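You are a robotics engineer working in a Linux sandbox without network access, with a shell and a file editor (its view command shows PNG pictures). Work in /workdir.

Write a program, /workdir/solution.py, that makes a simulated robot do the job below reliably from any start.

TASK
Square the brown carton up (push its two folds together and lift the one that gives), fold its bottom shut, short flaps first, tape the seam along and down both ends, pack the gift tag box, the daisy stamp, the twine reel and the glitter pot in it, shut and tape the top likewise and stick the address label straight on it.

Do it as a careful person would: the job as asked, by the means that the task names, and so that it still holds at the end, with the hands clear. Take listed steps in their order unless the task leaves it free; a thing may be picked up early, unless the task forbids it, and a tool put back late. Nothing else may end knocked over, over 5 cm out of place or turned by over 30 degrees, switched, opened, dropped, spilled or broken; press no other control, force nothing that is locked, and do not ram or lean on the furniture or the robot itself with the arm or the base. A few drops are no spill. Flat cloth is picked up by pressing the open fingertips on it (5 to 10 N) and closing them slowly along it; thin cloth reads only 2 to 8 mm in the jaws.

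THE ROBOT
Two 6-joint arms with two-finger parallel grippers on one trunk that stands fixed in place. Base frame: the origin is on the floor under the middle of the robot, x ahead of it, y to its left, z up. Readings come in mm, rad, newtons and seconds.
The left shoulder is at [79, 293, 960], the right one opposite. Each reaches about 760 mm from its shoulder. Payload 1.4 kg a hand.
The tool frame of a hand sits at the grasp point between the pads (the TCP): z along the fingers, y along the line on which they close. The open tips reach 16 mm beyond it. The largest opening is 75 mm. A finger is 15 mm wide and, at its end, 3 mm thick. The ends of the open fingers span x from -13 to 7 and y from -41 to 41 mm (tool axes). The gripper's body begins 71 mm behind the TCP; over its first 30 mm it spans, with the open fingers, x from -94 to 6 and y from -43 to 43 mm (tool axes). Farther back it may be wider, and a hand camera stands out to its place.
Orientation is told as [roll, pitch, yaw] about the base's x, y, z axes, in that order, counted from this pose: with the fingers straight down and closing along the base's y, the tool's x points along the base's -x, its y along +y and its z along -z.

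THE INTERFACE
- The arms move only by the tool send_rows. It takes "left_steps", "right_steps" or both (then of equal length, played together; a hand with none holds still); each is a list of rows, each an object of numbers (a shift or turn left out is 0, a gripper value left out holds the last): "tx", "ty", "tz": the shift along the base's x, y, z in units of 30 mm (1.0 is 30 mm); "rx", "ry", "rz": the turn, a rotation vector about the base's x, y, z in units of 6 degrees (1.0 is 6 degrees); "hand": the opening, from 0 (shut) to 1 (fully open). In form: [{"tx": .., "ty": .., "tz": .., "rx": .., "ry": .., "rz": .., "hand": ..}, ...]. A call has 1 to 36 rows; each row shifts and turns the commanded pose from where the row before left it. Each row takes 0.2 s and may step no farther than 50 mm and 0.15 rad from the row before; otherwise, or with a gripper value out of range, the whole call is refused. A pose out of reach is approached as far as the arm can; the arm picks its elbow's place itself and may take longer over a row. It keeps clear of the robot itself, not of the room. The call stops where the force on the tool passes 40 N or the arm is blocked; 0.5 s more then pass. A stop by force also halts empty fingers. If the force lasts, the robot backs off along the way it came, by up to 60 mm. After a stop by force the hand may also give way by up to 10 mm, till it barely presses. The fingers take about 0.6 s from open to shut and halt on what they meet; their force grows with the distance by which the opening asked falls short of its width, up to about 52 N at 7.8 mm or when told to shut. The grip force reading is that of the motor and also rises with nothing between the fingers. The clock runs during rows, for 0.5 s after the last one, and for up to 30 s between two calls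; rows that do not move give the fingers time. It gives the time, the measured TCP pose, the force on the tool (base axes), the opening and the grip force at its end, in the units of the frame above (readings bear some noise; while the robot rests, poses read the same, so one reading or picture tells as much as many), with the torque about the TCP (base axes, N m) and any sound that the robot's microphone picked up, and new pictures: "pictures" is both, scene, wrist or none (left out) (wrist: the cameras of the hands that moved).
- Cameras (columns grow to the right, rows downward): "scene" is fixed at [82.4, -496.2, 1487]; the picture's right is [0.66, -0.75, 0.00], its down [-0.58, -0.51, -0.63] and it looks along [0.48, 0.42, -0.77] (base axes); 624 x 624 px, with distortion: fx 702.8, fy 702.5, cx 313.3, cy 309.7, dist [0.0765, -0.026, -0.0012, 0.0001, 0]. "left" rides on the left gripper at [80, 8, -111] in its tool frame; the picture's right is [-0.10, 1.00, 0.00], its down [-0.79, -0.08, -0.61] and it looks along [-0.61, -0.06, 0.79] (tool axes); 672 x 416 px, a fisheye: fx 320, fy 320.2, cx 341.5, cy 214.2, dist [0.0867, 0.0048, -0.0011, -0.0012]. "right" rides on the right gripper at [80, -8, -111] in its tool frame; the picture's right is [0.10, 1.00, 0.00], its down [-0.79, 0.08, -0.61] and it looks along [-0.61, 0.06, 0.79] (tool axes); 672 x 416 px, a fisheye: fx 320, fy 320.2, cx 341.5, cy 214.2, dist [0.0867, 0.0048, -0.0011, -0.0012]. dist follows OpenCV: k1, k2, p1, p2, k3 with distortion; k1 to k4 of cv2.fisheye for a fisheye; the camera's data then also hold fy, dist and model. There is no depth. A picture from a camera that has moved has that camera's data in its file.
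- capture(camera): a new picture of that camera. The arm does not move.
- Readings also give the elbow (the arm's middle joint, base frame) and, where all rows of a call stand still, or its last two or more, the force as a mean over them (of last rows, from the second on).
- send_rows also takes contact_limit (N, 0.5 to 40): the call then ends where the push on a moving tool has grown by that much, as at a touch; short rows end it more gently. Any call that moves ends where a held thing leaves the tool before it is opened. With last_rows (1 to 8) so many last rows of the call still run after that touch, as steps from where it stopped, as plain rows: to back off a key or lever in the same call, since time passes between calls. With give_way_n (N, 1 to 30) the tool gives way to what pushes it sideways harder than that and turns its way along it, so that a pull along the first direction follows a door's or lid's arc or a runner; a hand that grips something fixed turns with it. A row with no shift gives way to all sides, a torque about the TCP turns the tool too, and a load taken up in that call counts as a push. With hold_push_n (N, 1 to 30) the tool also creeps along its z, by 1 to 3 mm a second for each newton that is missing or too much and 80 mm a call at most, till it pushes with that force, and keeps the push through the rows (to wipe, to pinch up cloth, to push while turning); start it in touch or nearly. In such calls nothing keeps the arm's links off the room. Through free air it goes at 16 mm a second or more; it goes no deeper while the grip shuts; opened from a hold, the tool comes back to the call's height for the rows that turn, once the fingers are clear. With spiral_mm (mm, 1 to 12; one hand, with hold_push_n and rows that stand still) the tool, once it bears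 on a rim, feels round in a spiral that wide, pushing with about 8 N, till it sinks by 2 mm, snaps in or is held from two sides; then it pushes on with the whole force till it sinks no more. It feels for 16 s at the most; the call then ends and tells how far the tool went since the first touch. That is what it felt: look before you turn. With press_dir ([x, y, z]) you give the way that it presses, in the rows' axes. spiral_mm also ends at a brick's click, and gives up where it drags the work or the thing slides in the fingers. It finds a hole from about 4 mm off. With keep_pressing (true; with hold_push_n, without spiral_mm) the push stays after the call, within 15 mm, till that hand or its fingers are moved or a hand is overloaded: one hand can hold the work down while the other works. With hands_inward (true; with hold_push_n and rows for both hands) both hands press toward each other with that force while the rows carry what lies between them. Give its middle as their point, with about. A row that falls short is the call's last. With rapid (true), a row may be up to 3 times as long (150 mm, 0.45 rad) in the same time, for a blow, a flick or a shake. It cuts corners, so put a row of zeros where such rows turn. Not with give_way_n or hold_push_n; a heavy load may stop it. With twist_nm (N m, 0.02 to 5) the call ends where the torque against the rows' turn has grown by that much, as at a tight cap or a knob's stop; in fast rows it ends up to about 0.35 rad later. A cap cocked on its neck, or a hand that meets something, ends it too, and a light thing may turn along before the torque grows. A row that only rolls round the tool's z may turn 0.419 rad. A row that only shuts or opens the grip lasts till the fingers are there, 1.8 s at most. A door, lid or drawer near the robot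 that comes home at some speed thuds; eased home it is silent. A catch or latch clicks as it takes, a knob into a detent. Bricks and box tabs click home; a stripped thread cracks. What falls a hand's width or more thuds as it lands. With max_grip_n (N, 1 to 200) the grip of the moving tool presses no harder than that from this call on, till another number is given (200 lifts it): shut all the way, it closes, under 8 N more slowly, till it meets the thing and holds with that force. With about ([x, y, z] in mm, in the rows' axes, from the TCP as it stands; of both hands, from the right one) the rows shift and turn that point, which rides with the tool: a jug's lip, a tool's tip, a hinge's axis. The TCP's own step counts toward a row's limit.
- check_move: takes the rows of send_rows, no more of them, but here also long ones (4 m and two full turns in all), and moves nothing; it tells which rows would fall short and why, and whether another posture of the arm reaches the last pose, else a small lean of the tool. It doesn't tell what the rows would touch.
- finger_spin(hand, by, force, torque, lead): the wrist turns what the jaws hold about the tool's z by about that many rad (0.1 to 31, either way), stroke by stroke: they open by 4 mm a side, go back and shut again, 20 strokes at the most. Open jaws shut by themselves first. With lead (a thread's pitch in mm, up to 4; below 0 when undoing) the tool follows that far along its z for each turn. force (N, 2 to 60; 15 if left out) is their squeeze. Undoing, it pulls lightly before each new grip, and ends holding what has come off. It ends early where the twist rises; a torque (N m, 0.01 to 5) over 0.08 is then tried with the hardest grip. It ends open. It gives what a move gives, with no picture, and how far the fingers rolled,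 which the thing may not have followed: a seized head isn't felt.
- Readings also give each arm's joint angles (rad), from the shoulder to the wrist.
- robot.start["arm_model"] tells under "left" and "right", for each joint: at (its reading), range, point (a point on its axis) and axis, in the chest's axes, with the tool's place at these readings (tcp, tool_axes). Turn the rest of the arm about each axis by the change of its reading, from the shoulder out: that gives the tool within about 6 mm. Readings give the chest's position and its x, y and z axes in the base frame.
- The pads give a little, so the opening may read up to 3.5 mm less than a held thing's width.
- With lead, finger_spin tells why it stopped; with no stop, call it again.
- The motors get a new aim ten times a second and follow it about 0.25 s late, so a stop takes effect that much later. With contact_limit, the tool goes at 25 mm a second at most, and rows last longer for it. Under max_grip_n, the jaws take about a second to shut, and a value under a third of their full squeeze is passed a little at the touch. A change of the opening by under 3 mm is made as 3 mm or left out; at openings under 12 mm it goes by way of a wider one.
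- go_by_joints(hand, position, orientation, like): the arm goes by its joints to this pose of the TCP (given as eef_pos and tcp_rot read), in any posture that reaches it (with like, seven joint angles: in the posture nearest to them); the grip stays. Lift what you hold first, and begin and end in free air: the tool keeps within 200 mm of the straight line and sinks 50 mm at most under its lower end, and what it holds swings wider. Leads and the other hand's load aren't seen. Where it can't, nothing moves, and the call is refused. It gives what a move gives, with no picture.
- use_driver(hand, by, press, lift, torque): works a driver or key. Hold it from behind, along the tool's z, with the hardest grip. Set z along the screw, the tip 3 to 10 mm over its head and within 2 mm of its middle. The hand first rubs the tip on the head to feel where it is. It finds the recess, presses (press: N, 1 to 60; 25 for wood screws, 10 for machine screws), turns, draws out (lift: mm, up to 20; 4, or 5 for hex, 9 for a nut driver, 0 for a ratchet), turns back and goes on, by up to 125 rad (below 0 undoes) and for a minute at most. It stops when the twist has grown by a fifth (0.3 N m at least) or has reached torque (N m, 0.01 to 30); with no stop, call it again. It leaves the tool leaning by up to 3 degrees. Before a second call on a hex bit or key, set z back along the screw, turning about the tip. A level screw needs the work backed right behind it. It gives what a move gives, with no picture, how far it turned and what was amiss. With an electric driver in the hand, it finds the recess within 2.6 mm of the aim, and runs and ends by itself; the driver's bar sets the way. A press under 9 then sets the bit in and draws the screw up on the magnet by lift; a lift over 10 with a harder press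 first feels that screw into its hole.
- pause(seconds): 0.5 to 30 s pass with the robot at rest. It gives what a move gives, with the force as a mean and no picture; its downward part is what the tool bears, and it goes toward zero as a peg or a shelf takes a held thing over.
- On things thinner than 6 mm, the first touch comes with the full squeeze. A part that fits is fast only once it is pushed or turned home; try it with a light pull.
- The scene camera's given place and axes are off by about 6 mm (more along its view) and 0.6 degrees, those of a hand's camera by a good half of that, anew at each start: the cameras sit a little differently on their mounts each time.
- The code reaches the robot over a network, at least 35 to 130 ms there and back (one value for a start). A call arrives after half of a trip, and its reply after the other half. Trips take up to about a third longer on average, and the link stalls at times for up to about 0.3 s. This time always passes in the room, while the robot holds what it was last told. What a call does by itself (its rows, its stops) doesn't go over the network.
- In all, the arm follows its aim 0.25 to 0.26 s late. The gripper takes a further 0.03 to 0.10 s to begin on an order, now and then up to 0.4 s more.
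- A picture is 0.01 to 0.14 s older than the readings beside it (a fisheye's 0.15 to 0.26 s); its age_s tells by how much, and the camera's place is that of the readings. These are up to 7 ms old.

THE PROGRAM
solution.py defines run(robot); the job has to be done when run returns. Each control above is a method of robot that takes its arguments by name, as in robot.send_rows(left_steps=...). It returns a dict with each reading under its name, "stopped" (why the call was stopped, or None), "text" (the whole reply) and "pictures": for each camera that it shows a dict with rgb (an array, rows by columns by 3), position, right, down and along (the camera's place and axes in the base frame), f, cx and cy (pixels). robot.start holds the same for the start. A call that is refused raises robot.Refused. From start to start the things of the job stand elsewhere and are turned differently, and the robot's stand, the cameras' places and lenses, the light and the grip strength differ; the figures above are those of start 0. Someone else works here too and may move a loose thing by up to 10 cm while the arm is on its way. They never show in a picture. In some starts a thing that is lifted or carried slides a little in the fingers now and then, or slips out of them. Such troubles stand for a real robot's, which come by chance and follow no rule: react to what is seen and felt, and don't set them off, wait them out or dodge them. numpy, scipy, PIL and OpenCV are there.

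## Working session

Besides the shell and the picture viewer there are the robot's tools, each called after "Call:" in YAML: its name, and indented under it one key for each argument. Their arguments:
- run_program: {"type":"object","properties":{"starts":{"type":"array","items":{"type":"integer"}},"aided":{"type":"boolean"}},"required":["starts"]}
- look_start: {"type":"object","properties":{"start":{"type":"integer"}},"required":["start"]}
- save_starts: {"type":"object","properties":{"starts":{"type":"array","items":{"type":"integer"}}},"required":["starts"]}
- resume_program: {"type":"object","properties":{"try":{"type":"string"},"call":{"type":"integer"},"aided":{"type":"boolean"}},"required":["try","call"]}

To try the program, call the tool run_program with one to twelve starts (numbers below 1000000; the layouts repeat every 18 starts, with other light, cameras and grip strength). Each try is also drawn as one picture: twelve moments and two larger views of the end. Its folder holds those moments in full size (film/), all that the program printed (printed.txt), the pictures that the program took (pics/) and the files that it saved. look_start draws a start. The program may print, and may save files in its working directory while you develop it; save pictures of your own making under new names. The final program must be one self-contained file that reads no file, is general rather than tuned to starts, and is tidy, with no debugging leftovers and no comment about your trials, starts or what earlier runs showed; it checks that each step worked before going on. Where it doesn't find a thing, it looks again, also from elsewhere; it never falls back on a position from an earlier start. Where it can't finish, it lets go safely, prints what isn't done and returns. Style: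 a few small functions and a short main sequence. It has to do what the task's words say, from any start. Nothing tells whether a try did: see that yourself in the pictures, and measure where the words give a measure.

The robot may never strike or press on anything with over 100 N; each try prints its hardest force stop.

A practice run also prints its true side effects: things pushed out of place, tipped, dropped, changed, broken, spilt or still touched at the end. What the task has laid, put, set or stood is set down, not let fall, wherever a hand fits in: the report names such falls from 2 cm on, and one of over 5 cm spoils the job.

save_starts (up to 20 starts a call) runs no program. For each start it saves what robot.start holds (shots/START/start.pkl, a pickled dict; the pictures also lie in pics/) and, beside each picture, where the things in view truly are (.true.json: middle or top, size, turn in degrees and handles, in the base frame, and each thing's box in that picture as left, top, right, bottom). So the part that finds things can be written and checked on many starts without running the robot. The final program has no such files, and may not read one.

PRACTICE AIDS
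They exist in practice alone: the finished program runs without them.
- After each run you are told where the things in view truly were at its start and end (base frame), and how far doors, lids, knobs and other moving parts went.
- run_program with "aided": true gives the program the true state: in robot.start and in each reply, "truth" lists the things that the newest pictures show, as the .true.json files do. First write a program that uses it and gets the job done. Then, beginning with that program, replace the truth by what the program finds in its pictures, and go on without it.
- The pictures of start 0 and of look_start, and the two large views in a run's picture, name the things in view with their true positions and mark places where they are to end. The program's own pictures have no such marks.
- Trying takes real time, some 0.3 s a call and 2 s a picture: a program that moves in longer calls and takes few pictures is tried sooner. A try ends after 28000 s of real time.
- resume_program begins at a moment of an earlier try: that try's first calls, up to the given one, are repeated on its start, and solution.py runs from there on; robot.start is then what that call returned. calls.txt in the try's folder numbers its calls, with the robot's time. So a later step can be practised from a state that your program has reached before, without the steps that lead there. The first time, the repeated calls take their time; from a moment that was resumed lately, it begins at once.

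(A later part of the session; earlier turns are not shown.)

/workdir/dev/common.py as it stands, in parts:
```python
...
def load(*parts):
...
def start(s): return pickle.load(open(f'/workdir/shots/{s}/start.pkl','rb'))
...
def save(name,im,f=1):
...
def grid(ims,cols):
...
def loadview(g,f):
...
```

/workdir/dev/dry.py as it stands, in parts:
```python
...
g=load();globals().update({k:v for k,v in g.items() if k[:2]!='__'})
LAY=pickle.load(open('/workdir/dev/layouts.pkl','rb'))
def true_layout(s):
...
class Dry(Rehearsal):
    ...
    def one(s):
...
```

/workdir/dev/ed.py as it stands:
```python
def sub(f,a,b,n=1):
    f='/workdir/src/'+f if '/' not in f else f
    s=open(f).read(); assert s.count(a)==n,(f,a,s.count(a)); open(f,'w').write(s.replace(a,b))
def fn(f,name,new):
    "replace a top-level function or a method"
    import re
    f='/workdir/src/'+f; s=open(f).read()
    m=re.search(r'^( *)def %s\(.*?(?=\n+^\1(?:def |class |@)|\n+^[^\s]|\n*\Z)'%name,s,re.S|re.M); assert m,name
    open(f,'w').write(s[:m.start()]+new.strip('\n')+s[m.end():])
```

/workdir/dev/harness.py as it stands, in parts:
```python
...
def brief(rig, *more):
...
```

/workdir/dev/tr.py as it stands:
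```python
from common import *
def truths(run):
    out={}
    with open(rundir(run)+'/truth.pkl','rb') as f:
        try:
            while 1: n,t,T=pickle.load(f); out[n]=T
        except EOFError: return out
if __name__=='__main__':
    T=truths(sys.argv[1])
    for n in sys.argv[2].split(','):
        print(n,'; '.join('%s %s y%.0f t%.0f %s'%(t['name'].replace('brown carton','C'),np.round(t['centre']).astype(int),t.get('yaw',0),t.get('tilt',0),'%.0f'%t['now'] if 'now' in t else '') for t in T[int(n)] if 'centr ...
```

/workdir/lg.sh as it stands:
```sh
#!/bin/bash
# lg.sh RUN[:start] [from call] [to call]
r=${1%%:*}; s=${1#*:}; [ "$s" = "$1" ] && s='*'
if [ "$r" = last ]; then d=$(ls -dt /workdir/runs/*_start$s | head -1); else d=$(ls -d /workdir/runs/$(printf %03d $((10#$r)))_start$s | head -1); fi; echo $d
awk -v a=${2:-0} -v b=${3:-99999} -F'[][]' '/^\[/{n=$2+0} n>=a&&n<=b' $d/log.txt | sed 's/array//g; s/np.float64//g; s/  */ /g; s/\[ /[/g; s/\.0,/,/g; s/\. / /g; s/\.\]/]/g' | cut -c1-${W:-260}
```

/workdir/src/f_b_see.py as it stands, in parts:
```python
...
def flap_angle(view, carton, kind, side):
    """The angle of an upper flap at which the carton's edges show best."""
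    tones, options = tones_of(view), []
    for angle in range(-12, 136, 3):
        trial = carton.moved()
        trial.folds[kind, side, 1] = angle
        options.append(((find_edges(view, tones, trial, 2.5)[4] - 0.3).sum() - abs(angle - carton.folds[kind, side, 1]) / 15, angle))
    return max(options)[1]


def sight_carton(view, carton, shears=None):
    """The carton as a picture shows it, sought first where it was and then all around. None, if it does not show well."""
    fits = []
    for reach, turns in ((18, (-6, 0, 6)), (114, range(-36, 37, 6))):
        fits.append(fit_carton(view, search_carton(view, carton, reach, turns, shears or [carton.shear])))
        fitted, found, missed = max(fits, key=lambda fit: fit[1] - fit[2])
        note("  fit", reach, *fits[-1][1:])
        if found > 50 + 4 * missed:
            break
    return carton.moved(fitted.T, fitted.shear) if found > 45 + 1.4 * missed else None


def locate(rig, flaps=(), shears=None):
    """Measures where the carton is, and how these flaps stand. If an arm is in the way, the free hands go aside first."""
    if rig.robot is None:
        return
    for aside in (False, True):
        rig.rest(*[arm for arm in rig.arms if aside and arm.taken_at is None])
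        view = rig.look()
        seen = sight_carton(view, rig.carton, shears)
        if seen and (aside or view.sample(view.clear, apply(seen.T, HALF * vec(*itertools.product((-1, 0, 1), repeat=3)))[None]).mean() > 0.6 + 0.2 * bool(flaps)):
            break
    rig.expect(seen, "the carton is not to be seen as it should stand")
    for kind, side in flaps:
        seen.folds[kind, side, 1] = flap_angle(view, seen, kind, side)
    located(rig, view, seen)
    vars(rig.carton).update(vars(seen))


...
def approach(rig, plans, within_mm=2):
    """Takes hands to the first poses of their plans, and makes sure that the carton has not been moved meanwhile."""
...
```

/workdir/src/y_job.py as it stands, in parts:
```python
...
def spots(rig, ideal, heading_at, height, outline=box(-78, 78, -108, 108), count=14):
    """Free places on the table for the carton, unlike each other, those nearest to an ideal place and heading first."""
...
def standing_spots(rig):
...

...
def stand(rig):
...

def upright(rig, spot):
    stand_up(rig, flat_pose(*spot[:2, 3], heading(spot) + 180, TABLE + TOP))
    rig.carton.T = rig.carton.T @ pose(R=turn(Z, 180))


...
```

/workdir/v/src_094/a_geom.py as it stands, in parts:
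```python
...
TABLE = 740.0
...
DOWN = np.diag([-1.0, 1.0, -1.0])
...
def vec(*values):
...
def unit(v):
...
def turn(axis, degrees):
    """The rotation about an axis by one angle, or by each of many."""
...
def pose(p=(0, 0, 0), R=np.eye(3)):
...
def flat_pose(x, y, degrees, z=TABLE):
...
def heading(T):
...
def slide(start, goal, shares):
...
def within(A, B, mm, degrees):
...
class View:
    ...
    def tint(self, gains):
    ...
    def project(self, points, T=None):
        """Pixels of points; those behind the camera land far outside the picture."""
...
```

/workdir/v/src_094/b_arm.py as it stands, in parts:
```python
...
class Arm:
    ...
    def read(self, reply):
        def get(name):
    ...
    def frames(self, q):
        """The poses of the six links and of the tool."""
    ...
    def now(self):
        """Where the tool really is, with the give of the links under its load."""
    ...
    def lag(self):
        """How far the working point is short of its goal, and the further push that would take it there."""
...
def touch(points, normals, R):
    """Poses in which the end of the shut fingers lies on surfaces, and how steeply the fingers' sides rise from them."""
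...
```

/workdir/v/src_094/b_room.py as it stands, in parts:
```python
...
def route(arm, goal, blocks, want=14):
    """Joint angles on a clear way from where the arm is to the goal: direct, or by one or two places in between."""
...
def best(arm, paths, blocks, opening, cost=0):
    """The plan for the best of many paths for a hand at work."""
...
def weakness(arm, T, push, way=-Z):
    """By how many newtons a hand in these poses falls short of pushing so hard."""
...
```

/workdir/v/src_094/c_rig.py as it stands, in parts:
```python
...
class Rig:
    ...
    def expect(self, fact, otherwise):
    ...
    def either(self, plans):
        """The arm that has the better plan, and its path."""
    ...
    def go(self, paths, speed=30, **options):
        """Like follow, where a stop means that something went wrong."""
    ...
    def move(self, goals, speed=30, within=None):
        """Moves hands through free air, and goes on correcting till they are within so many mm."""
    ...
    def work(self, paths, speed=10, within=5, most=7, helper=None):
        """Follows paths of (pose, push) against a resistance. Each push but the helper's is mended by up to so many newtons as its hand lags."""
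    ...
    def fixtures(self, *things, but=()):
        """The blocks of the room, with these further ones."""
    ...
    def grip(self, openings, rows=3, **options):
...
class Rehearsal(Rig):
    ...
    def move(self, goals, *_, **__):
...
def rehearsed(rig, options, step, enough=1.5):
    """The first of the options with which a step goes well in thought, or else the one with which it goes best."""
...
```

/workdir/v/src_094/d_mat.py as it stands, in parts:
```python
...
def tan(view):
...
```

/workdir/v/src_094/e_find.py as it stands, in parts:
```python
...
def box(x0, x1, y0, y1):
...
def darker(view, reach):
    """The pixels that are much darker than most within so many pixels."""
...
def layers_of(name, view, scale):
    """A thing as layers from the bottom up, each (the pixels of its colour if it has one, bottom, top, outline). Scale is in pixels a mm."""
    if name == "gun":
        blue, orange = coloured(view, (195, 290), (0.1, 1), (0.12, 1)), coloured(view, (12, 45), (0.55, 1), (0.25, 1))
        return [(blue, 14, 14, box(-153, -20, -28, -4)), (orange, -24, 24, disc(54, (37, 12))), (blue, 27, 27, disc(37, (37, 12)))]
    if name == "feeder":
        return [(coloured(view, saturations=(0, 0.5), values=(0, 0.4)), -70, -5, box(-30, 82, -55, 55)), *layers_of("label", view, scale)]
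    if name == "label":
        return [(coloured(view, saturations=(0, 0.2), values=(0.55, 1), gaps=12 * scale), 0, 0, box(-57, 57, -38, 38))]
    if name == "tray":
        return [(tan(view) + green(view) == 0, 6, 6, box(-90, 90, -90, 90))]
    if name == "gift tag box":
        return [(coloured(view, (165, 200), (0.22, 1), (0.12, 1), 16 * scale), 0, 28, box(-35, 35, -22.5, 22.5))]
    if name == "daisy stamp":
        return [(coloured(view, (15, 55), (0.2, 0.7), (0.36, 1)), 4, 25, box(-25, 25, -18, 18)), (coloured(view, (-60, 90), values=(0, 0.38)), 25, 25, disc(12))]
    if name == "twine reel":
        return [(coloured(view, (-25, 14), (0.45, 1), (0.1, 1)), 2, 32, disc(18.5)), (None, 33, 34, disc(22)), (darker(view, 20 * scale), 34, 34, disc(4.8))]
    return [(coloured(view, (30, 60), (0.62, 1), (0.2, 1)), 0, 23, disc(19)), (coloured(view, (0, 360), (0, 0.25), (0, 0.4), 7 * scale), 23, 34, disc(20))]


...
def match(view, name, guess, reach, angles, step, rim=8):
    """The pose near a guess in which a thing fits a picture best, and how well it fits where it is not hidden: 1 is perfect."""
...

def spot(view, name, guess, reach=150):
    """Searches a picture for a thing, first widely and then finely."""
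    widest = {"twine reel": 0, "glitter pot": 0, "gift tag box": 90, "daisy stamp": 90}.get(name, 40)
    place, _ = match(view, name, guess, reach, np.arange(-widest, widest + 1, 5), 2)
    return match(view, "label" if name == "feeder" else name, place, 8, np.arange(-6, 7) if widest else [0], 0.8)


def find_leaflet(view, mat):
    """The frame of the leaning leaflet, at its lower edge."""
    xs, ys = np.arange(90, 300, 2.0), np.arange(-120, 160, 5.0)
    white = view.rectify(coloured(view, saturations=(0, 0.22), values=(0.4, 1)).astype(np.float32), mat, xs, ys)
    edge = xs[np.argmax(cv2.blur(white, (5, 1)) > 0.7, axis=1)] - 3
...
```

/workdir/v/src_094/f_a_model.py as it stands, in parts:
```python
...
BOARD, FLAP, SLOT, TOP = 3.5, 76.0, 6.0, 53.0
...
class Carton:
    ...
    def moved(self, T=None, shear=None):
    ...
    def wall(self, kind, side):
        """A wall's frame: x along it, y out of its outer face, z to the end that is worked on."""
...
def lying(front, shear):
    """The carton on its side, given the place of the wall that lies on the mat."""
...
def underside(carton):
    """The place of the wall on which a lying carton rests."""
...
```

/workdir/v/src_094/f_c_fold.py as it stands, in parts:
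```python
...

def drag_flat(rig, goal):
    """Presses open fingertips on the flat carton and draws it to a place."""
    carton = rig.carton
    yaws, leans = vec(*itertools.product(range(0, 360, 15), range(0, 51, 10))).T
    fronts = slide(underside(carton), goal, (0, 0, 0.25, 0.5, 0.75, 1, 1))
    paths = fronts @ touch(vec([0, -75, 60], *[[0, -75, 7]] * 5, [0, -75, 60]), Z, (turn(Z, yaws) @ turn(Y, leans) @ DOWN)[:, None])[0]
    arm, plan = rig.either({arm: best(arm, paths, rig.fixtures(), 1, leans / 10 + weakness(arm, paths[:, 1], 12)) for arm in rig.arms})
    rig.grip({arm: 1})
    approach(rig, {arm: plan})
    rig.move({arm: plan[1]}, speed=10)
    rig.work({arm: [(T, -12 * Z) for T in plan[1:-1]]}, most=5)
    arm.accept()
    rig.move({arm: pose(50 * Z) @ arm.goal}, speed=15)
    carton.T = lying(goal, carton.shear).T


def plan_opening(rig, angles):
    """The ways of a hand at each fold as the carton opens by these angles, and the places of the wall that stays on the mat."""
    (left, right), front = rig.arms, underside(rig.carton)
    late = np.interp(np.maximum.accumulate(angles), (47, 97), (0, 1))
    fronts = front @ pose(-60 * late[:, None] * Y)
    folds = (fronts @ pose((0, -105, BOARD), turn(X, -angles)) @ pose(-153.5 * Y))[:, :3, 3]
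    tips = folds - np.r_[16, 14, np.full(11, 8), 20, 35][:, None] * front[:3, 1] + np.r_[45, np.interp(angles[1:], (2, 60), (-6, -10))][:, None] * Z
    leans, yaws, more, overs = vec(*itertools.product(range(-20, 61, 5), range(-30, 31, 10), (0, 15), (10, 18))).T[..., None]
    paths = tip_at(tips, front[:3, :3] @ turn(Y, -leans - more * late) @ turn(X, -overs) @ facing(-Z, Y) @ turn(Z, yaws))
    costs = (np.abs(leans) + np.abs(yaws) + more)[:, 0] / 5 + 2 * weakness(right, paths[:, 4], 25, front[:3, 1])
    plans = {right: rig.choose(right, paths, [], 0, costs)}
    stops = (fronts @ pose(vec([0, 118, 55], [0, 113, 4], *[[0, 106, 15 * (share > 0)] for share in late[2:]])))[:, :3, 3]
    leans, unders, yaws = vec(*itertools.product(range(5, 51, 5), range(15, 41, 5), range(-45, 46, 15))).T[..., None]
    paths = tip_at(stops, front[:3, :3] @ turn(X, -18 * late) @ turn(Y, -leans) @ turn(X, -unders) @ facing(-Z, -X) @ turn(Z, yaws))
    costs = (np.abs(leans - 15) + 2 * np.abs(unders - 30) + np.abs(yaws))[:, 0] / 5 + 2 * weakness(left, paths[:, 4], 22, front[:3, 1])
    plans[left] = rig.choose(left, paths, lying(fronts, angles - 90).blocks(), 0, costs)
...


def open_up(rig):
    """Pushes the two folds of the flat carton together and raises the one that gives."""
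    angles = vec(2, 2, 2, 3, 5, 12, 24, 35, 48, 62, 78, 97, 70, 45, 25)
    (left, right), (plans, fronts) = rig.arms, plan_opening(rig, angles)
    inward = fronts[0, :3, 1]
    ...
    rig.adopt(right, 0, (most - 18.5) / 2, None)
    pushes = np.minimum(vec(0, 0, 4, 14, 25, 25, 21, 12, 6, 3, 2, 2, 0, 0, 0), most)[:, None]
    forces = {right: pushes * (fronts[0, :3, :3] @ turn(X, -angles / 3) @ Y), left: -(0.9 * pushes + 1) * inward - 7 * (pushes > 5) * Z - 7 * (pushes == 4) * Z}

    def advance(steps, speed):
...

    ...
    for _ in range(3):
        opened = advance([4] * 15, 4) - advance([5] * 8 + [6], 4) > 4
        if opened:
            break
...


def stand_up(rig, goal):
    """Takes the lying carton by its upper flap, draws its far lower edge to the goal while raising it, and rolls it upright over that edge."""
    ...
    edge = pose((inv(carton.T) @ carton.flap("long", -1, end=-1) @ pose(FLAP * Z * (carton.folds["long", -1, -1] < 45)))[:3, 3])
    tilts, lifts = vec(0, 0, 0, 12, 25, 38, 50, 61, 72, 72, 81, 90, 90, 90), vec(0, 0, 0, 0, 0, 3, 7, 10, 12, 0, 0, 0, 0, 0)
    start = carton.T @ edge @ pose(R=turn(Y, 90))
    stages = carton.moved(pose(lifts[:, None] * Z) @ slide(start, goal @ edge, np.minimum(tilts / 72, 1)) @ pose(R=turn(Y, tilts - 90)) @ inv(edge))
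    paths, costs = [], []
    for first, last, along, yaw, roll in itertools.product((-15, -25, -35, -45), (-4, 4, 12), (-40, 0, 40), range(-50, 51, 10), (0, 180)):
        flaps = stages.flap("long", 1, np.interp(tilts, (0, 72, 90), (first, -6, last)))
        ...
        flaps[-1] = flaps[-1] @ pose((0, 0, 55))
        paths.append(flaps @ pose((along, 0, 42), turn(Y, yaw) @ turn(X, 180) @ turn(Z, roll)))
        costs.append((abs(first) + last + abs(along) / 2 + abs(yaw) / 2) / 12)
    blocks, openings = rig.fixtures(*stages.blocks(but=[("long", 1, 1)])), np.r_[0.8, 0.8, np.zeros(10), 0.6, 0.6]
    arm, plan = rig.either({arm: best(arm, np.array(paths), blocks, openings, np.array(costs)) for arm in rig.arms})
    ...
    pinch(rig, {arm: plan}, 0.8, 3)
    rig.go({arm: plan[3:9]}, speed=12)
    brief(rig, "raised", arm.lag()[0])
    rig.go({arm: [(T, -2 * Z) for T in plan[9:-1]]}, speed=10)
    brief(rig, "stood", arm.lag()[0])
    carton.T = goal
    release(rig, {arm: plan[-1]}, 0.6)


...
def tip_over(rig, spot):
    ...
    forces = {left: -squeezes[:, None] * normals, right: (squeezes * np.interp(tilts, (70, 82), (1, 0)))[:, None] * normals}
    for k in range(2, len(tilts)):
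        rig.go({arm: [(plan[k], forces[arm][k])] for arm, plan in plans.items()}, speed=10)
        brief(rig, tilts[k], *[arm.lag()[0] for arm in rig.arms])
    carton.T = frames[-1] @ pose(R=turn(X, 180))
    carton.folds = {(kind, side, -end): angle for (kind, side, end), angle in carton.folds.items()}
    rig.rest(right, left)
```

```bash
cd /workdir; cp -r src v/src_095; cat > /tmp/e1.py <<'EOF'
import sys; sys.path.insert(0,'/workdir/dev')
from ed import *
F='f_c_fold.py'
fn(F,'drag_flat','''def drag_flat(rig, goal):
    """Presses open fingertips on the flat carton and draws it to a place."""
    carton = rig.carton
    yaws, leans = vec(*itertools.product(range(0, 360, 15), range(0, 51, 10))).T
    fronts = slide(underside(carton), goal, (0, 0, 0.25, 0.5, 0.75, 1))
    paths = fronts @ touch(vec([0, -75, 60], *[[0, -75, 7]] * 5), Z, (turn(Z, yaws) @ turn(Y, leans) @ DOWN)[:, None])[0]
    arm, plan = rig.either({arm: best(arm, paths, rig.fixtures(), 1, leans / 10 + weakness(arm, paths[:, 1], 12)) for arm in rig.arms})
    rig.grip({arm: 1})
    approach(rig, {arm: plan})
    rig.move({arm: plan[1]}, speed=10)
    pull = 3 * unit((plan[-1] - plan[1])[:3, 3] + 0.1 * Z)
    rig.work({arm: [(T, share * pull - 10 * Z) for T, share in zip(plan[1:], (0, 1, 1, 1, 1))]}, most=5)
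    reached = arm.now() if rig.robot else arm.goal
    rig.go({arm: [(reached, -10 * Z), reached, pose(50 * Z) @ reached]}, speed=15)
    carton.T = lying(goal, carton.shear).T
''')
sub(F,'''    late = np.interp(np.maximum.accumulate(angles), (47, 97), (0, 1))
''','''    widest = np.maximum.accumulate(angles)
    late, ups = np.interp(widest, (55, 97), (0, 1)), np.interp(widest[2:], (35, 62), (0, 26))
''')
sub(F,'''*[[0, 106, 15 * (share > 0)] for share in late[2:]])))''','''*[[0, 106 - up / slope, up] for up, slope in zip(ups, np.tan(np.radians(widest[2:])))])))''')
sub(F,'''    angles = vec(2, 2, 2, 3, 5, 12, 24, 35, 48, 62, 78, 97, 70, 45, 25)
''','''    flat = rig.carton.shear < -76
    angles = np.maximum(vec(2, 2, 2, 3, 5, 12, 24, 35, 48, 62, 78, 97, 70, 45, 25), 0 if flat else rig.carton.shear + 90)
''')
sub(F,'''2, 2, 0, 0, 0), most)[:, None]
''','''2, 2, 0, 0, 0), most if flat else 8)[:, None]
    presses = 7 * (np.abs(np.arange(15) - 4.5) < 3)[:, None]
''')
sub(F,'''- 7 * (pushes > 5) * Z - 7 * (pushes == 4) * Z}''','''- presses * Z}''')
sub(F,'''        opened = advance([4] * 15, 4) - advance([5] * 8 + [6], 4) > 4
''','''        opened = advance([4] * 15, 4) - advance([5] * 8 + [6], 4) > 4 or not flat
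''')
sub(F,'''vec(0, 0, 0, 0, 0, 3, 7, 10, 12, 0, 0, 0, 0, 0)''','''vec(0, 0, 0, 0, 0, 3, 7, 10, 12, 6, 3, 0, 0, 0)''')
sub(F,'''(-4, 4, 12), (-40, 0, 40), range''','''(-4, 4, 12), (-60, -40, -20, 0), range''')
sub(F,'''        paths.append(flaps @ pose((along, 0, 42), turn(Y, yaw) @ turn(X, 180) @ turn(Z, roll)))
        costs.append((abs(first) + last + abs(along) / 2 + abs(yaw) / 2) / 12)
''','''        heights = 35 + max(-first - 25, 0) * (tilts > 0)
        paths.append(flaps @ pose(along * X + heights[:, None] * Z, turn(Y, yaw) @ turn(X, 180) @ turn(Z, roll)))
        costs.append(abs(first) / 5 + (last + abs(along) / 2 + abs(yaw) / 2) / 12)
''')
sub(F,'''    rig.go({arm: plan[3:9]}, speed=12)
    brief(rig, "raised", arm.lag()[0])
    rig.go({arm: [(T, -2 * Z) for T in plan[9:-1]]}, speed=10)
    brief(rig, "stood", arm.lag()[0])
    carton.T = goal
''','''    rig.former, carton.T = carton.moved(), goal
    rig.go({arm: plan[3:9]}, speed=12)
    brief(rig, "raised", arm.lag()[0])
    rig.go({arm: [(T, -press * Z) for T, press in zip(plan[9:-1], (0, 1, 3, 4))]}, speed=10)
    brief(rig, "stood", arm.lag()[0])
''')
sub(F,'''    for k in range(2, len(tilts)):
        rig.go({arm: [(plan[k], forces[arm][k])] for arm, plan in plans.items()}, speed=10)
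        brief(rig, tilts[k], *[arm.lag()[0] for arm in rig.arms])
    carton.T = frames[-1] @ pose(R=turn(X, 180))
    carton.folds = {(kind, side, -end): angle for (kind, side, end), angle in carton.folds.items()}
''','''    rig.former, carton.T = carton.moved(), frames[-1] @ pose(R=turn(X, 180))
    carton.folds = {(kind, side, -end): angle for (kind, side, end), angle in carton.folds.items()}
    for k in range(2, len(tilts)):
        rig.go({arm: [(plan[k], forces[arm][k])] for arm, plan in plans.items()}, speed=10)
        brief(rig, tilts[k], *[arm.lag()[0] for arm in rig.arms])
''')
S='f_b_see.py'
sub(S,'''    for angle in range(-12, 136, 3):
''','''    for angle in range(-12, 136 if kind == "short" else int(carton.folds[kind, side, 1]) + 3, 3):
''')
sub(S,'''def sight_carton(view, carton, shears=None):''','''def sight_carton(view, carton):''')
sub(S,'''    fits = []
    for reach, turns''','''    fits, shears = [], [more + carton.shear for more in ((-12, 0, 12) if carton.shear > -70 else (0, 12, 24)) if more == 0 or not carton.squared]
    for reach, turns''')
sub(S,'''turns, shears or [carton.shear])))''','''turns, shears)))''')
sub(S,'''def locate(rig, flaps=(), shears=None):''','''def locate(rig, flaps=()):''')
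sub(S,'''        seen = sight_carton(view, rig.carton, shears)
''','''        seen = sight_carton(view, rig.carton)
''')
EOF
grep -n "def sub" -A12 dev/ed.py; grep -n "def fn" -A14 dev/ed.py
```

```text
1:def sub(f,a,b,n=1):
2-    f='/workdir/src/'+f if '/' not in f else f
3-    s=open(f).read(); assert s.count(a)==n,(f,a,s.count(a)); open(f,'w').write(s.replace(a,b))
4-def fn(f,name,new):
5-    "replace a top-level function or a method"
6-    import re
7-    f='/workdir/src/'+f; s=open(f).read()
8-    m=re.search(r'^( *)def %s\(.*?(?=\n+^\1(?:def |class |@)|\n+^[^\s]|\n*\Z)'%name,s,re.S|re.M); assert m,name
9-    open(f,'w').write(s[:m.start()]+new.strip('\n')+s[m.end():])
4:def fn(f,name,new):
5-    "replace a top-level function or a method"
6-    import re
7-    f='/workdir/src/'+f; s=open(f).read()
8-    m=re.search(r'^( *)def %s\(.*?(?=\n+^\1(?:def |class |@)|\n+^[^\s]|\n*\Z)'%name,s,re.S|re.M); assert m,name
9-    open(f,'w').write(s[:m.start()]+new.strip('\n')+s[m.end():])
```

```bash
cd /workdir; python3 - <<'EOF'
s=open('/tmp/e1.py').read()
s=s[:s.index("sub(S,'''def sight_carton(view, carton, shears=None)")]
s+='''
sub(S,"""    rig.expect(seen, "the carton is not to be seen as it should stand")
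""","""    seen = seen or rig.former and sight_carton(view, rig.former, UNSQUARED if rig.former.shear < -20 else None)
    rig.expect(seen, "the carton is not to be seen as it should stand")
    rig.former = None
""")
sub(S,"""If an arm is in the way, the free hands go aside first.""","""If an arm is in the way, the free hands go aside first.
    A carton that was to be turned over may also lie as it did before.""")
sub('c_rig.py','self.mat = self.scene_camera = self.carton = None','self.mat = self.scene_camera = self.carton = self.former = None')
sub('f_a_model.py','PANELS = list(','UNSQUARED = (-88, -76, -64, -52, -40)\\nPANELS = list(')
sub('f_a_model.py','    def wall(self, kind, side):','    def stands(self):\\n        return abs(self.T[2, 2]) > 0.5\\n\\n    def wall(self, kind, side):')
J='y_job.py'
fn(J,'erect',\'\'\'def lay_out(rig):
    """Draws the flat carton to a place where the hands can open it, unless it lies in one."""
    def trial(rig, front):
        rig.carton = lying(front, -88)
        open_up(rig)
        stand_up(rig, standing_spots(rig)[0])

    others = [T @ pose(75 * Y) for T in spots(rig, (410, -210), lambda _: heading(rig.mat) / 4, 0, box(-127, 127, -180, 180))]
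    for _ in range(3):
        front = underside(rig.carton)
        goal = rehearsed(rig, [front] + others, trial, 0.1)
        if within(front, goal, 12, 4):
            break
        drag_flat(rig, goal)
        locate(rig)
        others = [goal]


def erect(rig):
    locate(rig, shears=UNSQUARED)
    if not rig.carton.stands() and rig.carton.shear < -62:
        if rig.carton.shear < -76:
            lay_out(rig)
        open_up(rig)
        locate(rig, shears=UNSQUARED)
        rig.expect(rig.carton.shear > -62, "the carton did not open")
\'\'\')
fn(J,'stand',\'\'\'def stand(rig):
    erect(rig)
    if not rig.carton.stands():
        stand_up(rig, rehearsed(rig, standing_spots(rig), stand_up))
        locate(rig, shears=UNSQUARED[1:])
        rig.expect(rig.carton.stands(), "the carton fell back")
\'\'\')
sub(J,"""    if abs(rig.carton.T[2, 2]) < 0.5:
        upright(rig, rig.turning_spot)
""","""    if not rig.carton.stands():
        upright(rig, rig.turning_spot)
        locate(rig)
    rig.expect(rig.carton.stands() and rig.carton.folds["long", 1, 1] < 45, "the carton did not turn over")
""")
R='b_room.py'
sub(R,"def route(arm, goal, blocks, want=14):","def route(arm, goal, blocks, want=30):")
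sub(R,"np.linspace(0, 1, 17)[:, None], 0","np.linspace(0, 1, 23)[:, None], 0")
sub(R,"least - 2 + 40 * np.abs","least - 2 + 90 * (1 - spread) * np.abs")
sub(R,"for spread in (0.1, 0.2, 0.3, 0.45, 0.6):","for spread in (0.1, 0.2, 0.3, 0.45, 0.6, 0.75):")
sub('c_rig.py',"""            q = via
""","""            q, path = via, path + path[-1:]
""")
'''
open('/tmp/e1.py','w').write(s)
EOF
python3 /tmp/e1.py && echo ok; cat dev/d1.py; cat dev/dry.py 2>/dev/null | head -60
```

```text
ok
from dry import *
def job(rig,s):
    first,last=int(os.environ.get('FROM',2)),int(os.environ.get('TO',99))
    if first>2: vars(rig).update(pickle.load(open(f'/tmp/dry_{s}_{first}.pkl','rb')))
    for k,(words,fn) in enumerate(STEPS):
        if first<=k<=last:
            pickle.dump(vars(rig),open(f'/tmp/dry_{s}_{k}.pkl','wb'))
            LOG.append(f'|{k}{fn.__name__}');t=time.time()
            if VERB[0]: print('  ',words)
            fn(rig)
            LOG.append(fmt(inv(rig.mat)@rig.places['gun'] if 'gun' in fn.__name__ else rig.carton.T)*(k in(4,6,7,9,10,11,12))+('t%.0f'%(time.time()-t))*(time.time()-t>20))
    pickle.dump(vars(rig),open(f'/tmp/dry_{s}_{last+1}.pkl','wb'))
main(job)
"""Kinematic rehearsal of the job's steps in all layouts."""
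from common import *
import time,traceback
g=load();globals().update({k:v for k,v in g.items() if k[:2]!='__'})
LAY=pickle.load(open('/workdir/dev/layouts.pkl','rb'))
def true_layout(s):
    d=dict(LAY[s]);t=truth(s)
    mat=d['mat']
    off=vec(-10,-2,0)
    def P(n,z,dy=90):
        return flat_pose(*(vec(*t[n]['centre'])+off)[:2],heading(mat)+wrap(t[n]['yaw']+dy-heading(mat),180),z)
    if 'address label' in t: d['label']=P('address label',815)
    else: d['label']=mat@pose((80,310,75))
    if 'picking tray' in t: d['tray']=P('picking tray',740)
    else: d['tray']=mat@pose((-100,320,0))
    return d
LOG=[];VERB=[False]
class Dry(Rehearsal):
    def adopt(s,arm,merit,mark,path):
        if s.top: LOG.append('%s%.0f'%(arm.side[0],mark)+'!'*int(mark<0))
        if VERB[0]: print('     ','' if s.top else '   (trial)',sys._getframe(1).f_code.co_name,sys._getframe(2).f_code.co_name,arm.side,'%.1f %.1f'%(merit,mark))
        return path if s.top else Rehearsal.adopt(s,arm,merit,mark,path)
    def expect(s,fact,words):
        if not fact and 'no place' in words: raise Trouble(words)
    def travel(s,arm,goal,things=(),**k):
        try: Rehearsal.travel(s,arm,goal,things)
        except Trouble:
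            if VERB[0]: print('      NOWAY',arm.side,sys._getframe(1).f_code.co_name,sys._getframe(2).f_code.co_name)
            if not s.top: raise
            LOG.append('NOWAY'+arm.side[0]+'!');arm.goal=goal
def trial(rig,least):
    t=Dry(rig,least);t.top=False;return t
def note(*a):
    if a[0]=='rehearsed': LOG.append('<%s:%s>'%(a[2][0] if a[2] else '',a[3]))
    if a[0]=='strength' and sys._getframe(1).f_locals['rig'].top: LOG.append('S%d/%d'%a[1:])
g['note']=note;g['Rehearsal']=trial
for n in ('snap','brief','gunlog','located','noted'): g[n]=lambda *a,**k:None
def setup(s):
    d=true_layout(s)
    rig=Dry.__new__(Dry);rig.robot=None;rig.top=True;rig.worst=99;rig.least=-2.5
    rig.left,rig.right=rig.arms=Arm('left'),Arm('right');rig.mat=mat=d['mat'];rig.packed={};rig.sounds=''
    for a in rig.arms: a.goal=a.aim=a.reading=pose((270,-a.sign*300,1010),turn(Y,-15)@DOWN);a.q=a.wanted=a.joints(a.goal)[0];a.width=40;a.force=np.zeros(3)
    rig.places={"table":mat,"room":mat,"trunk":np.eye(4),"leaflet":d['leaflet']@pose(-10*X,turn(Y,42)),"gun":d['gun'],"feeder":d['label'],"label":d['label'],"tray":d['tray']}
    rig.places.update({n:d['tray']@pose((x,y,4),turn(Z,90)) for n,(x,y) in zip(GOODS,((42,38),(-42,-42),(-42,42),(42,-47)))})
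    rig.gun_home=d['gun'];rig.carton=lying(flat_pose(*d['flat'][:2,3],heading(d['flat'])),-88)
    rig.rest(*rig.arms)
    return rig
Arm.accept=lambda s:None
def fmt(T): return '(%.0f,%.0f,%.0f)'%(T[0,3],T[1,3],heading(T))
def main(job):
    ss=[int(x) for x in sys.argv[1].split(',')] if len(sys.argv)>1 and sys.argv[1]!='all' else range(18)
    VERB[0]=len(sys.argv)>2 and sys.argv[2]=='v'
    def one(s):
        LOG.clear();rig=setup(s);t=time.time()
        try: job(rig,s)
        except Trouble as e: LOG.append('TROUBLE '+str(e))
        print(s,' '.join(LOG),'cpu%.0f'%(time.time()-t),flush=True)
    ss=list(ss)
    if len(ss)>1 and os.fork()==0:
        for s in ss[1::2]: one(s)
```

```bash
cd /workdir; cat > /tmp/e2.py <<'EOF'
import sys; sys.path.insert(0,'/workdir/dev')
from ed import *
F='f_c_fold.py'
sub(F,'''    stages = carton.moved(pose(lifts[:, None] * Z) @ slide(start, goal @ edge, np''','''    end = goal @ pose(R=turn(Z, 180 * (goal[:3, 1] @ start[:3, 1] < 0))) @ edge
    stages = carton.moved(pose(lifts[:, None] * Z) @ slide(start, end, np''')
J='y_job.py'
fn(J,'upright','''def upright(rig, spot):
    stand_up(rig, flat_pose(*spot[:2, 3], heading(spot), TABLE + TOP))''')
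EOF
python3 /tmp/e2.py; cat dev/sf.py; cat dev/ef.py; (cd dev; FROM=2 TO=4 OMP_NUM_THREADS=1 python3 d1.py all > /tmp/dry_a.txt 2>&1 &) ; ls runs/095_start16/v_*find* | head -40
```

```text
"""show finds: sf.py RUN:start/call ..."""
from common import *
g=load();globals().update({k:v for k,v in g.items() if k[:2]!='__'});ims=[]
for a in sys.argv[1:]:
    r,c=a.split('/');v=loadview(g,glob.glob(rundir(r)+'/v_%04d_find*'%int(c))[0]);n=v.info['thing']
    P,sc=spot(v,n,v.info['places'][n]);im=v.rgb.copy();L=layers_of(n,v,v.focal[0]/np.linalg.norm(v.T[:3,3]-P[:3,3]))
    m=np.dstack([L[0][0]*255,(v.clear<.5)*90,L[-1][0]*255]).astype(np.uint8)
    for _,b,t,o in L:
        for z in (b,t): cv2.polylines(im,[np.int32(v.project(apply(P,np.column_stack([o,np.full(len(o),z)]))))],True,(0,255,0),1)
    cv2.putText(im,'%s %.2f'%(a,sc),(5,20),0,.6,(255,255,0),2)
    ims.append(cv2.resize(np.hstack([im,m]),None,fx=.55,fy=.55,interpolation=cv2.INTER_AREA))
save('a',grid(ims,2))
"""finder evaluation on saved views: ef.py RUNGLOB [thing]"""
from common import *
g=load();globals().update({k:v for k,v in g.items() if k[:2]!='__'})
TRUE={'gun':'blue tape gun','feeder':'address label','label':'address label','tray':'picking tray'}
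for d in sorted(glob.glob('/workdir/runs/'+sys.argv[1])):
    out=[];res=[]
    for f in sorted(glob.glob(d+'/v_*find_*')):
        v=loadview(g,f);n=v.info['thing']
        if len(sys.argv)>2 and sys.argv[2] not in n: continue
        place,score=spot(v,n,v.info['places'][n]);t=v.info['truth'].get(TRUE.get(n,n))
        res.append((f,n,v.fisheye,score,place,t))
    offs=[p[:2,3]-t['centre'][:2] for f,n,h,s,p,t in res if t and s>.55]
    off=np.median(offs,0) if offs else 0
    print(os.path.basename(d),' '.join(f"{int(os.path.basename(f)[2:6])}{n.split()[-1]}{'H' if h else ''} {s:.2f}"+(' e%.0f'%np.linalg.norm(p[:2,3]-t['centre'][:2]-off)+('' if n in('twine reel','glitter pot') else '/%.0f'%wrap(heading(p)-t['yaw'],90)) if t else '')+';' for f,n,h,s,p,t in res))
runs/095_start16/v_0059_find_gun.pkl
runs/095_start16/v_0060_find_feeder.pkl
runs/095_start16/v_0061_find_tray.pkl
runs/095_start16/v_0062_find_box.pkl
runs/095_start16/v_0063_find_stamp.pkl
runs/095_start16/v_0064_find_reel.pkl
runs/095_start16/v_0065_find_pot.pkl
runs/095_start16/v_0231_find_gun.pkl
runs/095_start16/v_0244_find_gun.pkl
runs/095_start16/v_0322_find_gun.pkl
runs/095_start16/v_0457_find_box.pkl
runs/095_start16/v_0463_find_box.pkl
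runs/095_start16/v_0479_find_box.pkl
runs/095_start16/v_0498_find_stamp.pkl
runs/095_start16/v_0503_find_stamp.pkl
runs/095_start16/v_0520_find_stamp.pkl
runs/095_start16/v_0542_find_reel.pkl
runs/095_start16/v_0550_find_reel.pkl
runs/095_start16/v_0568_find_pot.pkl
runs/095_start16/v_0573_find_pot.pkl
runs/095_start16/v_0574_find_pot.pkl
runs/095_start16/v_0584_find_pot.pkl
runs/095_start16/v_0590_find_pot.pkl
runs/095_start16/v_0591_find_pot.pkl
runs/095_start16/v_0601_find_pot.pkl
runs/095_start16/v_0609_find_pot.pkl
runs/095_start16/v_0610_find_pot.pkl
```

```bash
cd /workdir/dev; cat > crops.py <<'EOF'
"""crops.py RUNGLOB thing [hand|scene] [size]: crops around the thing with masks"""
from common import *
g=load();globals().update({k:v for k,v in g.items() if k[:2]!='__'});ims=[]
TRUE={'gun':'blue tape gun','feeder':'address label','label':'address label','tray':'picking tray'}
S=int(sys.argv[4]) if len(sys.argv)>4 else 100
for f in sorted(glob.glob('/workdir/runs/'+sys.argv[1]+'/v_*find_'+sys.argv[2]+'*')):
    v=loadview(g,f);n=v.info['thing']
    if len(sys.argv)>3 and sys.argv[3]!='all' and v.fisheye!=(sys.argv[3]=='hand'): continue
    P,sc=spot(v,n,v.info['places'][n]);sca=v.focal[0]/np.linalg.norm(v.T[:3,3]-P[:3,3]);L=layers_of(n,v,sca)
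    if sc>float(os.environ.get('MAX',9)): continue
    m=np.dstack([L[0][0]*255,(v.clear<.5)*90,L[-1][0]*255]).astype(np.uint8)
    c=v.project(P[:3,3]+15*Z);r=int(float(os.environ.get('R',55))*sca)
    def cut(im): return cv2.resize(cv2.getRectSubPix(im,(2*r,2*r),(float(c[0]),float(c[1]))),(S,S),interpolation=cv2.INTER_CUBIC)
    im=np.vstack([cut(v.rgb),cut(m)])
    cv2.putText(im,'%s/%d'%(f.split('/')[-2].replace('_start',':').lstrip('0'),int(os.path.basename(f)[2:6])),(1,S+10),0,.36,(255,255,0),1)
    cv2.putText(im,'%.2f'%sc,(1,2*S-3),0,.4,(255,255,255),1)
    ims.append(im)
print(len(ims));save('a',grid(ims,1200//S))
EOF
ls -d ../runs/*/v_*find_pot* | wc -l; python3 crops.py '0[89]*' pot hand 130
```

```text
35
7
```

View /workdir/v/a.png

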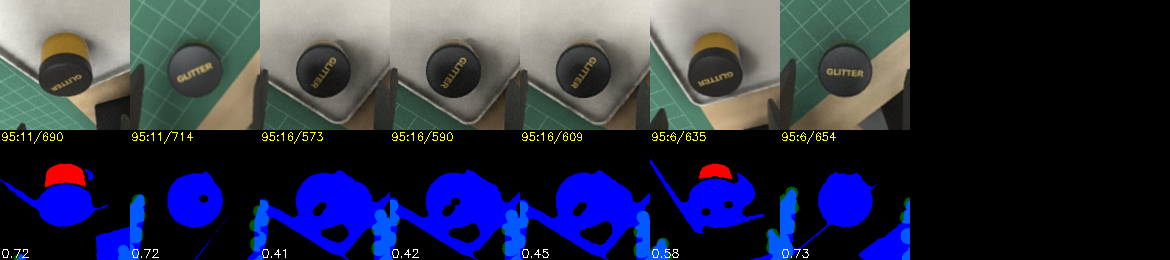

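```bash
cd /workdir; cat > /tmp/e3.py <<'EOF'
import sys; sys.path.insert(0,'/workdir/dev')
from ed import *
fn('e_find.py','spot','''def spot(view, name, guess, reach=150):
    """Searches a picture for a thing, first widely and then finely. If it fits badly, the picture is tried lighter and darker."""
    widest, fits = {"twine reel": 0, "glitter pot": 0, "gift tag box": 90, "daisy stamp": 90}.get(name, 40), []
    for gain in (1, 1.55, 0.75):
        shown = copy.copy(view)
        shown.tint(gain)
        place, _ = match(shown, name, guess, reach, np.arange(-widest, widest + 1, 5), 2)
        fits.append(match(shown, "label" if name == "feeder" else name, place, 8, np.arange(-6, 7) if widest else [0], 0.8))
        if fits[-1][1] > 0.62:
            break
    return max(fits, key=lambda fit: fit[1])''')
sub('e_find.py','(0, 0.4), 7 * scale)','(0, 0.4), 9 * scale)')
EOF
python3 /tmp/e3.py; cd dev; python3 ef.py '095*' 2>&1 | cut -c1-1100; cat /tmp/dry_a.txt
```

```text
095_start0 60gun 0.84; 61feeder 0.94 e1/0; 62tray 0.60 e2/-1; 63box 0.85 e1/-3; 64stamp 0.85 e0/-3; 65reel 0.92 e0; 66pot 0.68 e3; 231gunH 0.63 e6/-0; 244gun 0.86;
095_start1 60gun 0.80; 61feeder 0.74 e0/-1; 62tray 0.51 e10/-0; 63box 0.72 e2/-4; 64stamp 0.76 e2/-4; 65reel 0.78 e0; 66pot 0.58 e2;
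095_start10 57gun 0.82; 58feeder 0.86 e2/1; 59tray 0.57 e4/0; 60box 0.70 e1/-2; 61stamp 0.79 e1/-3; 62reel 0.84 e0; 63pot 0.61 e4; 273gunH 0.63 e3/-0; 283gun 0.81; 358gunH 0.85 e2/-0; 511box 0.75 e4/-4; 518boxH 0.87 e2/-1; 540boxH 0.57 e3/-0;
095_start11 60gun 0.76; 61feeder 0.82 e0/0; 62tray 0.53 e5/-0; 63box 0.69 e3/-4; 64stamp 0.75 e2/-3; 65reel 0.75 e0; 66pot 0.59 e3; 276gunH 0.54 e15/-1; 282gunH 0.56 e18/-1; 294gun 0.00; 297gunH 0.84 e3/-1; 380gunH 0.78 e4/-1; 530box 0.37 e121/-34; 536boxH 0.82 e4/-2; 556boxH 0.95 e2/-0; 575stamp 0.31 e139/-7; 581stampH 0.83 e3/-2; 599stampH 0.85 e2/-1; 615reel 0.15 e94; 622reelH 0.93 e4; 644reelH 0.18 e172; 645reel 0.20 e158; 656reel 0.18 e3; 662reelH 0.64 e1; 682pot 0.25 e110; 690potH 0.72 e1; 714potH 0.71 e2; 898gunH 0.80 e4/-0; 985feeder 0.81 e0/1; 990feeder 0.82 e0/-1; 1017label 0.84 e1/0; 1037gunH 0.49 e13/-1; 1050gun 0.76;
095_start15 59gun 0.83; 60feeder 0.94 e0/-1; 61tray 0.57 e6/-0; 62box 0.81 e1/-5; 63stamp 0.85 e1/-4; 64reel 0.90 e0; 65pot 0.63 e2;
095_start16 59gun 0.71; 60feeder 0.86 e1/-1; 61tray 0.61 e8/-0; 62box 0.76 e3/-3; 63stamp 0.81 e2/-2; 64reel 0.79 e1; 65pot 0.60 e3; 231gunH 0.65 e4/-1; 244gun 0.66; 322gunH 0.85 e3/0; 457box 0.75 e3/-4; 463boxH 0.87 e2/-2; 479boxH 0.91 e2/-0; 498stamp 0.79 e1/-2; 503stampH 0.79 e1/-2; 520stampH 0.72 e2/2; 542reel 0.80 e0; 550reelH 0.95 e3; 568pot 0.53 e2; 573potH 0.65 e4; 574pot 0.51 e5; 584pot 0.51 e1; 590potH 0.66 e4; 591pot 0.49 e6; 601pot 0.51 e1; 609potH 0.65 e3; 610pot 0.51 e5;
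095_start2 60gun 0.80; 61feeder 0.72 e0/-2; 62tray 0.47 e4/-1; 65trayH 0.56 e3/1; 67box 0.72 e4/-6; 68stamp 0.76 e1/-5; 69reel 0.81 e1; 70pot 0.62 e6; 225gunH 0.67 e6/-0; 234gun 0.82;
095_start3 60gun 0.71; 61feeder 0.75 e0/-1; 62tray 0.57 e5/-0; 63box 0.70 e1/-4; 64stamp 0.83 e2/-4; 65reel 0.81 e0; 66pot 0.63 e2;
095_start6 60gun 0.76; 61feeder 0.73 e2/1; 62tray 0.56 e10/0; 63box 0.66 e4/-4; 64stamp 0.73 e0/-2; 65reel 0.78 e0; 66pot 0.57 e4; 261gunH 0.68 e3/1; 273gun 0.79; 349gunH 0.82 e6/0; 497box 0.64 e5/-3; 503boxH 0.89 e3/-1; 521boxH 0.93 e1/1; 537stamp 0.70 e1/-3; 545stampH 0.85 e2/-1; 549stampH 0.75 e2/-0; 568stampH 0.71 e2/2; 590reel 0.75 e0; 595reelH 0.95 e2; 611reelH 0.66 e2; 628pot 0.25 e99; 635potH 0.70 e3; 654potH 0.73 e3; 829gunH 0.84 e6/0; 916feeder 0.73 e2/-2; 919feeder 0.73 e2/-1; 945label 0.86 e5/2; 966gunH 0.61 e5/1; 975gun 0.76;
095_start7 59gun 0.81; 60feeder 0.89 e1/-1; 61tray 0.54 e3/-2; 62box 0.68 e2/-3; 63stamp 0.76 e1/-3; 64reel 0.77 e1; 65pot 0.59 e2;
095_start8 59gun 0.73; 60feeder 0.71 e0/1; 61tray 0.51 e7/-0; 62box 0.67 e2/-5; 63stamp 0.77 e0/-5; 64reel 0.83 e1; 65pot 0.61 e4;
095_start9 60gun 0.62; 61feeder 0.84 e0/0; 62tray 0.59 e6/-0; 63box 0.82 e1/-2; 64stamp 0.81 e1/-1; 65reel 0.83 e0; 66pot 0.62 e3;
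0 |2erect <0:2.4> r6 l3 S19/26 r2  |3stand <0:5.8> l6  |4square_up <5:0.6> l1 r6 (401,-99,23)t22 cpu30
1 |2erect <1:0.6> r8 <0:0.6> r6 l1 S21/25 r3  |3stand <0:6.1> l6  |4square_up <4:0.6> l2 r6 (400,-81,25)t29 cpu37
3 |2erect <1:3.0> r7 <0:3.0> r5 l3 S23/24 r3  |3stand <0:6.0> l6  |4square_up <10:1.7> l2 r6 (383,-115,22)t27 cpu39
5 |2erect TROUBLE there is no place where the hands can do the work cpu6
2 |2erect <0:1.7> r2 l2 S22/28 r4  |3stand <0:3.6> r4  |4square_up <7:0.6> l2 r6 (397,-83,25)t32 cpu52
7 |2erect <1:2.1> r8 <0:2.1> r6 l2 S20/23 r2  |3stand <0:4.3> l4  |4square_up <5:1.0> l4 r6 (404,-123,19) cpu25
4 |2erect <1:-0.2> r7 <1:-0.2> r4 l1 S17/18 r-0!  |3stand <0:3.8> r4  |4square_up <4:0.6> l3 r6 (437,-130,16) cpu31
```

```bash
cd /workdir; W=170 ./lg.sh 95:11 610 670 | grep -v "fit\|plan\|CHECKP\|approach\| [lr] \["; cd dev; python3 tr.py 95:11 622,630,636,640,644,656,662 "twine reel"; python3 sf.py 95:11/644 95:11/656 95:11/276 95:11/1037
```

```text
/workdir/runs/095_start11
[611] [535 -234 792] -92.0 90 lb90 bb90 fb90 rb90 lw87 down
[614] located [452.9 -242.7 793 ] shear 3.9 moved [1.5 0.6] err [-5.4 -6.8 1 ] -0.5 tilt 90 flaps [0 0 0 0] lb90 bb90 fb90 lw87
[615] find twine reel scene score 0.15 moved [93.8 0 ] err [-62.4 -83 ] -0.2
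[615] stow twine reel [15 90 -5 4 7]
[622] find twine reel hand score 0.93 moved [4.1 0 ] err [-6.4 -4.8] -0.2
[625] width twine reel 43.2
[644] find twine reel hand score 0.12 moved [123.9 0 ] err [-103.5 68.5] -0.5
[645] find twine reel scene score 0.20 moved [158.3 0 ] err [111.1 -114.9] -0.5
[645] TROUBLE the twine reel is not to be seen persist/pack_goods/pack/pick/reach_for/expect
[646] [535 -165 858] -85.0 92 lb90 bb90 fb90 bt-3 lw87 trouble
[654] located [474.8 -290.5 793 ] shear 4.2 moved [52.6 12.2] err [-7.7 -6 1 ] -0.3 tilt 90 flaps [0 0 0 0] 
[655] located [474.4 -289.4 793 ] shear 3.3 moved [1.2 0.2] err [-7.9 -5.9 1 ] -0.1 tilt 90 flaps [0 0 0 0] 
[656] find twine reel scene score 0.18 moved [2.6 0 ] err [-5.7 -11.1] -0.5
[656] stow twine reel [15 90 -10 4 7]
[662] find twine reel hand score 0.64 moved [3.6 0 ] err [-5.2 -8.9] -0.5
[666] width twine reel 42.9
622 twine reel [448 203 761] y-84 t0 
630 twine reel [419 -26 805] y180 t1 
636 twine reel [422 -29 757] y180 t0 
640 twine reel [422 -29 757] y180 t0 
644 twine reel [422 -29 757] y180 t0 
656 twine reel [422 -29 757] y180 t0 
662 twine reel [422 -29 757] y180 t0 
```

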